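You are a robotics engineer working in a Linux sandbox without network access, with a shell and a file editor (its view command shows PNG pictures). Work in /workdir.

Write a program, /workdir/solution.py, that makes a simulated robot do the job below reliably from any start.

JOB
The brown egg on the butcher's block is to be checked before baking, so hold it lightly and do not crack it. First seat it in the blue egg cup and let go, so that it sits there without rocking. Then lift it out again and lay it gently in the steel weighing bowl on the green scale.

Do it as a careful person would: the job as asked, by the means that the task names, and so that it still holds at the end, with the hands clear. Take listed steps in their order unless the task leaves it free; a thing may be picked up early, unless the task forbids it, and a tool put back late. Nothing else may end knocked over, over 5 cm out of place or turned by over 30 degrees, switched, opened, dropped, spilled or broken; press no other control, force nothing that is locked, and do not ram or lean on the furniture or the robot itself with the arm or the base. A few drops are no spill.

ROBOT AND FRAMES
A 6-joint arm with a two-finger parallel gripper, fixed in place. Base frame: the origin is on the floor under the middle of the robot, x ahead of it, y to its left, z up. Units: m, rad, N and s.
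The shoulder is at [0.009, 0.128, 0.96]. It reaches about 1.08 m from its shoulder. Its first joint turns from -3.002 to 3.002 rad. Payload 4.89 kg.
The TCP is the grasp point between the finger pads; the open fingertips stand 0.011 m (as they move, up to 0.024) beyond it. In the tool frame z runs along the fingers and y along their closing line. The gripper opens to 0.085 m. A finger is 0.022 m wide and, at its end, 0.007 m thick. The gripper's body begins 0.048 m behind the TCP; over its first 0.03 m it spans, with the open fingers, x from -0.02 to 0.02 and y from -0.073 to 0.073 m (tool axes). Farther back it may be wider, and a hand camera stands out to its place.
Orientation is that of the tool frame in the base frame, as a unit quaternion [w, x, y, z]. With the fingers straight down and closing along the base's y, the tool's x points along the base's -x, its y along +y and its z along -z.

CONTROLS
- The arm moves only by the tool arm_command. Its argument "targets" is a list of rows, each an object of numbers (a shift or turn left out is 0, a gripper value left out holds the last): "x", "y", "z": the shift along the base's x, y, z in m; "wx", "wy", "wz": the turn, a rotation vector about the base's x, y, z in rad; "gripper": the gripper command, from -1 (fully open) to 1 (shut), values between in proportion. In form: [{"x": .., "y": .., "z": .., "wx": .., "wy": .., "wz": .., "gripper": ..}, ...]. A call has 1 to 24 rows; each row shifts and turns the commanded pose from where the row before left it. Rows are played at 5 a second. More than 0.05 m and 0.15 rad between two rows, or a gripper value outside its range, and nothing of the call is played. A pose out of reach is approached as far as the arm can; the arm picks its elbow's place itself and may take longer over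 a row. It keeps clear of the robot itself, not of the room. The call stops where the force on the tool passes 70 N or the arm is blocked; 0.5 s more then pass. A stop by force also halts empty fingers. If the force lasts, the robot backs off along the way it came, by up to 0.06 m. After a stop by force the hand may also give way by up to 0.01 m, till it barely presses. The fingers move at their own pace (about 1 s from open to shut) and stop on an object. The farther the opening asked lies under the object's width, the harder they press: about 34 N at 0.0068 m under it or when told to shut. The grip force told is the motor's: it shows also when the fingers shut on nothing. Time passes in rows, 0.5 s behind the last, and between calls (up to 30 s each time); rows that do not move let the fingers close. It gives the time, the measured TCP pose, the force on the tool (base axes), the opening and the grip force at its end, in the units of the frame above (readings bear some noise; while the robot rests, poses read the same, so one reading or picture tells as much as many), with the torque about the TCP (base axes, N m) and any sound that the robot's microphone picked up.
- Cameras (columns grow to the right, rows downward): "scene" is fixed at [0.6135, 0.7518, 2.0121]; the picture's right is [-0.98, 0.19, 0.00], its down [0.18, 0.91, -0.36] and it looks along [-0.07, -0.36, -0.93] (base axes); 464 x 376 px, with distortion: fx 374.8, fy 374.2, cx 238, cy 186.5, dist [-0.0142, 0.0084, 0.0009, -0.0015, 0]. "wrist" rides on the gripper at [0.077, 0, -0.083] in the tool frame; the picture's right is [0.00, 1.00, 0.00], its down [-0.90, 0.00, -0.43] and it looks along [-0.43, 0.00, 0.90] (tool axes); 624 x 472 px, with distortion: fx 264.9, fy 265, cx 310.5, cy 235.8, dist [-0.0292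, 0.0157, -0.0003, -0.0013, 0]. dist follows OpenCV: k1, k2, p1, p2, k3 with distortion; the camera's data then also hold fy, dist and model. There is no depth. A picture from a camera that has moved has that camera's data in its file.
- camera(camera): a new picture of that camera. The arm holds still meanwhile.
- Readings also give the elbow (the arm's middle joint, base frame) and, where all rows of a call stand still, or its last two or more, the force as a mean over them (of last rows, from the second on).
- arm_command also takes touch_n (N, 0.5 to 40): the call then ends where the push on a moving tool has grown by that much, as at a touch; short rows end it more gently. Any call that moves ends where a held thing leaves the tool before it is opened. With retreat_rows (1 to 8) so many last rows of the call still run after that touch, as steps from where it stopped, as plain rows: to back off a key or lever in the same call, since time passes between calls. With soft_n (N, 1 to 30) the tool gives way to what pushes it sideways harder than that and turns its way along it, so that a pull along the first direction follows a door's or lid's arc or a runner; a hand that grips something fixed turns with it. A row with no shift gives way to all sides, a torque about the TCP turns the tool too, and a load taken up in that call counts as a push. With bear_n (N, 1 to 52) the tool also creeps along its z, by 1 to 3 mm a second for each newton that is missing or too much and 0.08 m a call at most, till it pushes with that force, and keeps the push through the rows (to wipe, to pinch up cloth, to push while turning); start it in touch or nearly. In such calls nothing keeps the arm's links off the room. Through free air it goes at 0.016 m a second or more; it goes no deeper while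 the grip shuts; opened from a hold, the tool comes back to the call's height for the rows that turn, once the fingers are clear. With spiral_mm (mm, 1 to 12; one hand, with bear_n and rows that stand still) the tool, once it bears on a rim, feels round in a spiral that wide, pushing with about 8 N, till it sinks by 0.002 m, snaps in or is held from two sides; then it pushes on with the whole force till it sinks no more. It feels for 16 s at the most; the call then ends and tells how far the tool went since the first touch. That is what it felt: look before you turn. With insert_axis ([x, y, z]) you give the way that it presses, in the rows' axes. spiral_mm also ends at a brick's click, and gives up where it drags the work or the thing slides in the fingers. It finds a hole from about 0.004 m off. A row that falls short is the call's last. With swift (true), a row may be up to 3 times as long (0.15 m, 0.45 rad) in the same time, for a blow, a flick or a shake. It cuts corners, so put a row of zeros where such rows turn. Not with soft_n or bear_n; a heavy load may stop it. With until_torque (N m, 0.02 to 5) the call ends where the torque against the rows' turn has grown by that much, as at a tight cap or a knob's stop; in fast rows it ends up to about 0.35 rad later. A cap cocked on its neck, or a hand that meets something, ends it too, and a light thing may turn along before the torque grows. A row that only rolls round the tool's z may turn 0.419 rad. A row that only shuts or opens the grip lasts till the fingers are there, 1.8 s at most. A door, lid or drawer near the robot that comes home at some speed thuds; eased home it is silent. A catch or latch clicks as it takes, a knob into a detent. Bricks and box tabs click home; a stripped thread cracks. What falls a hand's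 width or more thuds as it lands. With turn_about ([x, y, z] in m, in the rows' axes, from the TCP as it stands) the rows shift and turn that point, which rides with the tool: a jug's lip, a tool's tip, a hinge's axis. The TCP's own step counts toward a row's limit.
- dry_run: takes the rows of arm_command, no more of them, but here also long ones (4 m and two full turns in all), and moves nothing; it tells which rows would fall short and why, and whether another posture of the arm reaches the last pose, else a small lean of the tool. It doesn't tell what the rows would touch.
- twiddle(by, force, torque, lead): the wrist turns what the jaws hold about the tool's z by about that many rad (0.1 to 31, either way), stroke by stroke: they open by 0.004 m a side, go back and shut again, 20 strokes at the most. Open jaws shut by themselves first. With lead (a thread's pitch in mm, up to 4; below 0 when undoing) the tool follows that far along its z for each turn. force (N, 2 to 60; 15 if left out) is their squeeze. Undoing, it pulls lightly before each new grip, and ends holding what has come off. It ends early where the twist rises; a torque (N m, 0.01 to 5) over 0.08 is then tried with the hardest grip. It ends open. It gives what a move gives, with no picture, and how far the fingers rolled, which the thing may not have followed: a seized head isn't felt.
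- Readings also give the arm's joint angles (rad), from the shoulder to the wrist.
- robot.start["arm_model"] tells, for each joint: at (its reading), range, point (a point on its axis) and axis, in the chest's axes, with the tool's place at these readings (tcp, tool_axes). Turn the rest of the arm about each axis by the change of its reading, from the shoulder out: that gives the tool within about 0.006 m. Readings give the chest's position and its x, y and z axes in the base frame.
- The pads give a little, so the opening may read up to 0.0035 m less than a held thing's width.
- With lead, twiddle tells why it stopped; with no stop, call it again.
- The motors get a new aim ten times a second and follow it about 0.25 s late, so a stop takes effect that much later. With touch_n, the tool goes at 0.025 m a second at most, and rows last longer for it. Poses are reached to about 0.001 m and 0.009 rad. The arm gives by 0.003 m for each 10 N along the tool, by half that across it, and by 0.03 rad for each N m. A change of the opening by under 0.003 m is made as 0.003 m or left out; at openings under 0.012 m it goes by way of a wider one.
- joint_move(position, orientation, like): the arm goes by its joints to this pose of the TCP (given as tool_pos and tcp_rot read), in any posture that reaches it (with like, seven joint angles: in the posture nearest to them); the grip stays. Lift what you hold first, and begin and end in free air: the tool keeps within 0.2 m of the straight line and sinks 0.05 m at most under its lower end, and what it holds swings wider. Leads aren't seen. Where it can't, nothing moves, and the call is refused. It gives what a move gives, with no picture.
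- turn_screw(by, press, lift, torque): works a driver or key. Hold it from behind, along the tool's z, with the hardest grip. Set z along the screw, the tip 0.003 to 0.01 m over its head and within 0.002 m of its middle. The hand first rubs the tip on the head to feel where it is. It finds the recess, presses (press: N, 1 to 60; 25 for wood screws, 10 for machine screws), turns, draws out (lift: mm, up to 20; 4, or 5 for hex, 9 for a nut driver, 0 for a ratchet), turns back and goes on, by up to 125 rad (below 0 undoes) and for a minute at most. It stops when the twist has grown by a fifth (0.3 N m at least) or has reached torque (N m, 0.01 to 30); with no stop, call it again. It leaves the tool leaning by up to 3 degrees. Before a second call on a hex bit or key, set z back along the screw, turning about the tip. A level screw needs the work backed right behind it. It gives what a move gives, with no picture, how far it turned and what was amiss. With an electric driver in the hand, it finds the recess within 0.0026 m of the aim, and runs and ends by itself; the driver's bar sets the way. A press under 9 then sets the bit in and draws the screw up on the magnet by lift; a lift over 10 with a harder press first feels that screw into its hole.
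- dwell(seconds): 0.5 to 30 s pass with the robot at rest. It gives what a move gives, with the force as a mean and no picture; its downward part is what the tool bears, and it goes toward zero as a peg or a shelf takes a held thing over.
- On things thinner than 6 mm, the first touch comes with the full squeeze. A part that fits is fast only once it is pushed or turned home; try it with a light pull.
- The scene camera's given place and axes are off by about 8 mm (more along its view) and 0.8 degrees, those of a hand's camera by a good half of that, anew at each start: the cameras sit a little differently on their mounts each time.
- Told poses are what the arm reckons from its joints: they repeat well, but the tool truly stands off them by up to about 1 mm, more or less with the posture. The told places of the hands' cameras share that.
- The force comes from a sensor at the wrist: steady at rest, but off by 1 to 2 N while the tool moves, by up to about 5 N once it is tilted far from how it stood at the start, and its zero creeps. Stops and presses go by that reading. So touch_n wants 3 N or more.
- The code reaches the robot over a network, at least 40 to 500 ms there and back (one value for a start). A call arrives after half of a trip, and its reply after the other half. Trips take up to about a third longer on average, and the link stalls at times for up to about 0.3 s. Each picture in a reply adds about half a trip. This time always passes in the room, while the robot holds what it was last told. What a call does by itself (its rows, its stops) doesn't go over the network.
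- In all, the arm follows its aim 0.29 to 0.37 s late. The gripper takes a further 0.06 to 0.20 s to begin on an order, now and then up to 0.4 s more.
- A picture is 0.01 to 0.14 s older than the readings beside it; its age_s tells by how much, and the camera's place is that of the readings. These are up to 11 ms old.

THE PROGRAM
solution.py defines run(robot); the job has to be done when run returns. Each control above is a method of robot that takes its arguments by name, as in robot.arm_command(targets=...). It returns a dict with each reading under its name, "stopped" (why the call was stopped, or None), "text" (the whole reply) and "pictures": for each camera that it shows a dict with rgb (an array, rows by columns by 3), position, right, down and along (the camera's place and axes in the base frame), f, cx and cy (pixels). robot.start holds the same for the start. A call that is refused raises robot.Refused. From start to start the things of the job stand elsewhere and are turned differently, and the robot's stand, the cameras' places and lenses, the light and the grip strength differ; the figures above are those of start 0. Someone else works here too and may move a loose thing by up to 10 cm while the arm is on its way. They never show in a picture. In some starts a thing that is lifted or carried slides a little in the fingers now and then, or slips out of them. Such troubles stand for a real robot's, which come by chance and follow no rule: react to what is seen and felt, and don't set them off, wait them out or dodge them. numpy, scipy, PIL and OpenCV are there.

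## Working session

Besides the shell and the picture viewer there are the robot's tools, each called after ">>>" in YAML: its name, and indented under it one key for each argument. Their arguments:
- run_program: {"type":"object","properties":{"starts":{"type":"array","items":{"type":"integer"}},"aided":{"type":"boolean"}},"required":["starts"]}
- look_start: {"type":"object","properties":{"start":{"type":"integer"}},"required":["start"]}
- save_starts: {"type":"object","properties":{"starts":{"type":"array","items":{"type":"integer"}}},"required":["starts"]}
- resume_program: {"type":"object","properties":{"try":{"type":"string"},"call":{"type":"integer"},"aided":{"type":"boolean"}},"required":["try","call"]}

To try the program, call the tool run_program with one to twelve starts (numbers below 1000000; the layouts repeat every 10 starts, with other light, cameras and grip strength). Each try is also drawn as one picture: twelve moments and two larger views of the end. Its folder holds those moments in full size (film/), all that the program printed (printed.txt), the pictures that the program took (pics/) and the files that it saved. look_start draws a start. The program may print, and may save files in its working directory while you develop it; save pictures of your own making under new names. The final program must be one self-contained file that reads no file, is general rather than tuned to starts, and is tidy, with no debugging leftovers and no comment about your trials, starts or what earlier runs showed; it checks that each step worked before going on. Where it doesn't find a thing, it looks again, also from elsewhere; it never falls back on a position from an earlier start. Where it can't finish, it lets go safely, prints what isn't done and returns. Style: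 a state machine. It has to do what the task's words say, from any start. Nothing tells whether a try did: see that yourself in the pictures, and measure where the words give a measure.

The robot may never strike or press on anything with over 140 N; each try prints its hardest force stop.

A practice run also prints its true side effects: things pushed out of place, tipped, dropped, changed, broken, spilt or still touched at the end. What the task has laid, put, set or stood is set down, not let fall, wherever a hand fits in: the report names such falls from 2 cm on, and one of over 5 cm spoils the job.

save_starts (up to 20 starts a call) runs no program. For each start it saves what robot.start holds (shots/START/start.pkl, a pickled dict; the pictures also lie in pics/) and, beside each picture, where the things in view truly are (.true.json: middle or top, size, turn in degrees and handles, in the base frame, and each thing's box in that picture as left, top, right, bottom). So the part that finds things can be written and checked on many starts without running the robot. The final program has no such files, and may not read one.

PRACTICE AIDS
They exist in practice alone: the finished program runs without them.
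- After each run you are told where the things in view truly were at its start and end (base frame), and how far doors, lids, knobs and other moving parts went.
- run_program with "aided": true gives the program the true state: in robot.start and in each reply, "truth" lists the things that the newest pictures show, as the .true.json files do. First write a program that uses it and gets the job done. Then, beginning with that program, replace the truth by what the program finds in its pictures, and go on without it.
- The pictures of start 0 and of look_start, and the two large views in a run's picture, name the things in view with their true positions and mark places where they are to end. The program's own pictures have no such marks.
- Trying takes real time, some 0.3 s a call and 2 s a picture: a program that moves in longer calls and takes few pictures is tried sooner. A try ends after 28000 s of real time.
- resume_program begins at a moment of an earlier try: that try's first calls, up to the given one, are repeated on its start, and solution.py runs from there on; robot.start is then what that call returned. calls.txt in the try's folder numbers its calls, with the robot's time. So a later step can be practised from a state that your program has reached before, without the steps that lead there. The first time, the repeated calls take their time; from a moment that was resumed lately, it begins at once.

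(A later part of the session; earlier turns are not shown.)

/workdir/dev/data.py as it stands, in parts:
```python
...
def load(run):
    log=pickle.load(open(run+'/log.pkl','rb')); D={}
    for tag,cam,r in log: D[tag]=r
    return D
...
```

```bash
cd /workdir; cat > dev/rolls.py <<'EOF'
import glob, pickle, sys, numpy as np
from scipy.spatial.transform import Rotation
rows=[]
for d in [d for r in sys.argv[1:] for d in sorted(glob.glob(f'runs/{r}_*'))]:
    log=pickle.load(open(d+'/log2.pkl','rb'))
    egg=bowl=None; tilt=None; rel=None; seq=[]
    for n,k,rep in log:
        for t in rep.get('truth') or []:
            if t['name']=='egg': egg=np.array(t['centre']); tilt=t['tilt']
            if t['name']=='scale bowl': bowl=np.array(t['top'])
        gp=[r['gripper'] for r in k.get('targets',[]) if 'gripper' in r] if n=='arm_command' else []
        if gp and abs((1-gp[0])*42.5-47)<.1 and egg[2]>1.1:
            w,x,y,z=rep['tcp_rot']; A=Rotation.from_quat([x,y,z,w]).as_matrix()
            h=np.arctan2(A[0,1],-A[1,1]); rel=np.array([[np.cos(h),np.sin(h),0],[np.sin(h),-np.cos(h),0]]); seq=[prev]
        if rel is not None and n!='camera': seq.append((egg.copy(),tilt))
        if egg is not None: prev=(egg.copy(),tilt)
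    f=lambda s:'(%3.0f,%3.0f)t%3s'%(*(rel@(s[0]-bowl)*1000),s[1])
    rows.append((seq[0][1],d[5:].replace('_start',' ').ljust(11)+' '.join(f(s) for s in seq[:4]+seq[-1:])+' r=%.0f'%np.hypot(*(rel@(seq[-1][0]-bowl)*1000))))
for _,r in sorted(rows): print(r)
EOF
python3 dev/rolls.py 012 014 019 022
```

```text
019 335    ( 31, -1)t 18 ( 31,  0)t 19 ( 31,  0)t 19 ( 31,  0)t 19 ( 31,  0)t 19 r=31
022 405    ( 20, -1)t 19 (-20, 13)t 98 (-20, 13)t 98 (-20, 13)t 98 (-20, 13)t 98 r=24
022 415    ( 18, -1)t 19 (-16,  7)t 87 (-16,  7)t 87 (-16,  7)t 87 (-16,  7)t 87 r=17
014 250007 ( 22, -2)t 20 ( 15,  2)t 36 ( -9,-10)t 89 ( -9,-10)t 89 ( -9,-10)t 89 r=13
014 90015  ( 24, -0)t 20 ( -7,  8)t 87 ( -7,  8)t 87 ( -7,  8)t 87 ( -7,  8)t 87 r=10
022 425    ( 18,  1)t 20 (-16,  2)t101 (-16,  2)t100 (-16,  2)t100 (-16,  2)t100 r=16
022 435    ( 19, -0)t 20 ( -9, -7)t 90 ( -9, -7)t 90 ( -9, -7)t 90 ( -9, -7)t 90 r=12
022 445    ( 19, -0)t 20 (-19, 12)t100 (-19, 10)t 98 (-21, 17)t 98 (-21, 17)t 98 r=28
022 455    ( 18,  1)t 20 (-15, -9)t110 (-11, -4)t 96 ( -9, -6)t 91 ( -9, -6)t 91 r=11
022 457    ( 19, -0)t 20 (-31,-26)t 95 (-26,-17)t 98 (-26,-17)t 98 (-26,-17)t 98 r=31
022 407    ( 18, -1)t 21 (-24,-17)t110 (-24,-17)t110 (-24,-17)t110 (-24,-17)t110 r=29
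022 427    ( 18, -0)t 23 ( 14,  4)t 32 (-12,-12)t 89 (-12,-12)t 89 (-12,-12)t 89 r=17
022 437    ( 19, -1)t 24 (-22,-14)t114 (-21,-19)t108 (-21,-19)t108 (-21,-19)t108 r=28
022 417    ( 19, -1)t 25 (-21,-13)t115 (-11, 13)t 93 (-11, 13)t 93 (-11, 13)t 93 r=17
022 447    ( 19, -1)t 25 (-22,-16)t103 (-22,-20)t 98 (-22,-20)t 98 (-22,-20)t 98 r=30
012 67     ( 25,  1)t 26 ( 26,  3)t 24 ( -8, 21)t106 ( -5, 22)t 98 ( -5, 22)t 98 r=22
019 347    ( 25, -1)t 26 ( -9,  8)t114 ( -8, 10)t112 ( -8, 10)t112 ( -8, 10)t112 r=13
014 618    ( 20, -1)t 33 ( -2,  5)t 93 ( -6, -2)t100 (-10,-15)t103 (-10,-15)t103 r=18
014 999999 ( 19,  1)t 37 ( -3,  1)t 93 ( -5, -0)t 98 ( -5, -0)t 98 ( -5, -0)t 98 r=5
014 804    ( 20,  0)t 38 ( -4, -1)t 98 ( -4, -1)t 98 ( -4, -1)t 98 ( -4, -1)t 98 r=4
019 308    ( 19,  1)t 38 ( 18,  4)t 43 ( -4, 13)t105 ( -2,  3)t 95 ( -1,  6)t 98 r=6
012 68     ( 14,  1)t 39 ( 13,  3)t 43 (  2,  2)t 68 ( -9,  4)t 98 ( -9,  4)t 98 r=10
012 61     ( 19, -1)t 40 ( -1, -7)t 97 ( -5, -5)t105 ( -5, -5)t105 ( -5, -5)t105 r=7
014 5502   ( 19, -1)t 40 ( -5, -7)t105 ( -5, -7)t105 ( -5, -7)t105 ( -5, -7)t105 r=9
019 314    ( 19,  0)t 40 ( -6,  2)t 98 ( -6,  2)t 98 ( -6,  2)t 98 ( -6,  2)t 98 r=6
019 329    ( 20,  0)t 40 ( -5, -2)t 98 ( -5, -2)t 98 ( -5, -2)t 98 ( -5, -2)t 98 r=5
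019 372    ( 20, -0)t 40 (  2, -6)t 94 (  0, -2)t 97 (  7, -5)t 89 (  7, -5)t 89 r=9
012 64     ( 19, -1)t 41 ( -6, -1)t101 ( -4, -0)t 98 ( -4, -0)t 98 ( -4, -0)t 98 r=4
014 31411  ( 20,  1)t 41 ( -7, -3)t105 ( -7, -3)t105 ( -7, -3)t105 ( -7, -3)t105 r=7
012 66     ( 19,  1)t 42 ( -4, -5)t 98 ( -4, -5)t 98 ( -4, -5)t 98 ( -4, -5)t 98 r=6
014 1200   ( 17, -0)t 42 ( -3,  3)t 97 ( -2,  4)t 93 ( -2,  4)t 93 ( -2,  4)t 93 r=4
012 60     ( 18, -1)t 43 (  0,  4)t 93 (  0,  4)t 93 (  0,  4)t 93 (  0,  4)t 93 r=4
012 69     ( 19,  2)t 43 ( -2, -5)t 98 ( -2, -5)t 98 ( -2, -5)t 98 ( -2, -5)t 98 r=5
014 4416   ( 20, -1)t 43 (  0, -5)t 98 (  0, -5)t 98 (  0, -5)t 98 (  0, -5)t 98 r=5
014 77003  ( 19,  0)t 43 ( -7,  3)t100 ( -7,  3)t100 ( -7,  3)t100 ( -7,  3)t100 r=8
019 323    ( 19,  0)t 43 (  2,  5)t 94 (  2,  6)t 93 (  2,  6)t 93 (  2,  6)t 93 r=6
019 366    ( 18, -0)t 44 (-10, -3)t112 ( -9,-11)t106 ( -9,-12)t104 ( -9,-12)t104 r=15
019 364    ( 18, -0)t 45 ( 19, -3)t 43 (  0,-12)t 91 (  1,-13)t 91 (  1,-13)t 91 r=13
019 370    ( 17, -1)t 47 ( -0,  3)t 93 ( -0,  3)t 93 ( -0,  3)t 93 ( -0,  3)t 93 r=3
```

```bash
cd /workdir; for d in runs/023_* runs/024_*; do cmp $d/solution.py solution.py || echo DIFF $d; done; echo "tries: $(ls -d runs/023_* runs/024_* | wc -l)"; cat runs/023_*/printed.txt runs/024_*/printed.txt | sort | uniq -c; grep -n "truth\|open(\|pickle\|import os" solution.py; echo "--- earlier logs with a crash heard"; python3 - <<'EOF'
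import glob,pickle
for f in sorted(glob.glob('runs/*/log*.pkl')):
    try: log=pickle.load(open(f,'rb'))
    except Exception as e: print(f,'unreadable'); continue
    hits=[i for i,e in enumerate(log) if isinstance(e[-1],dict) and ('crash' in str(e[-1].get('heard')) or 'crack' in str(e[-1].get('heard')))]
    if hits: print(f,hits)
EOF
```

```text
tries: 22
     22 Done: the egg sat still in the blue cup and now lies in the weighing bowl.
--- earlier logs with a crash heard
runs/013_start93/log2.pkl [33]
```

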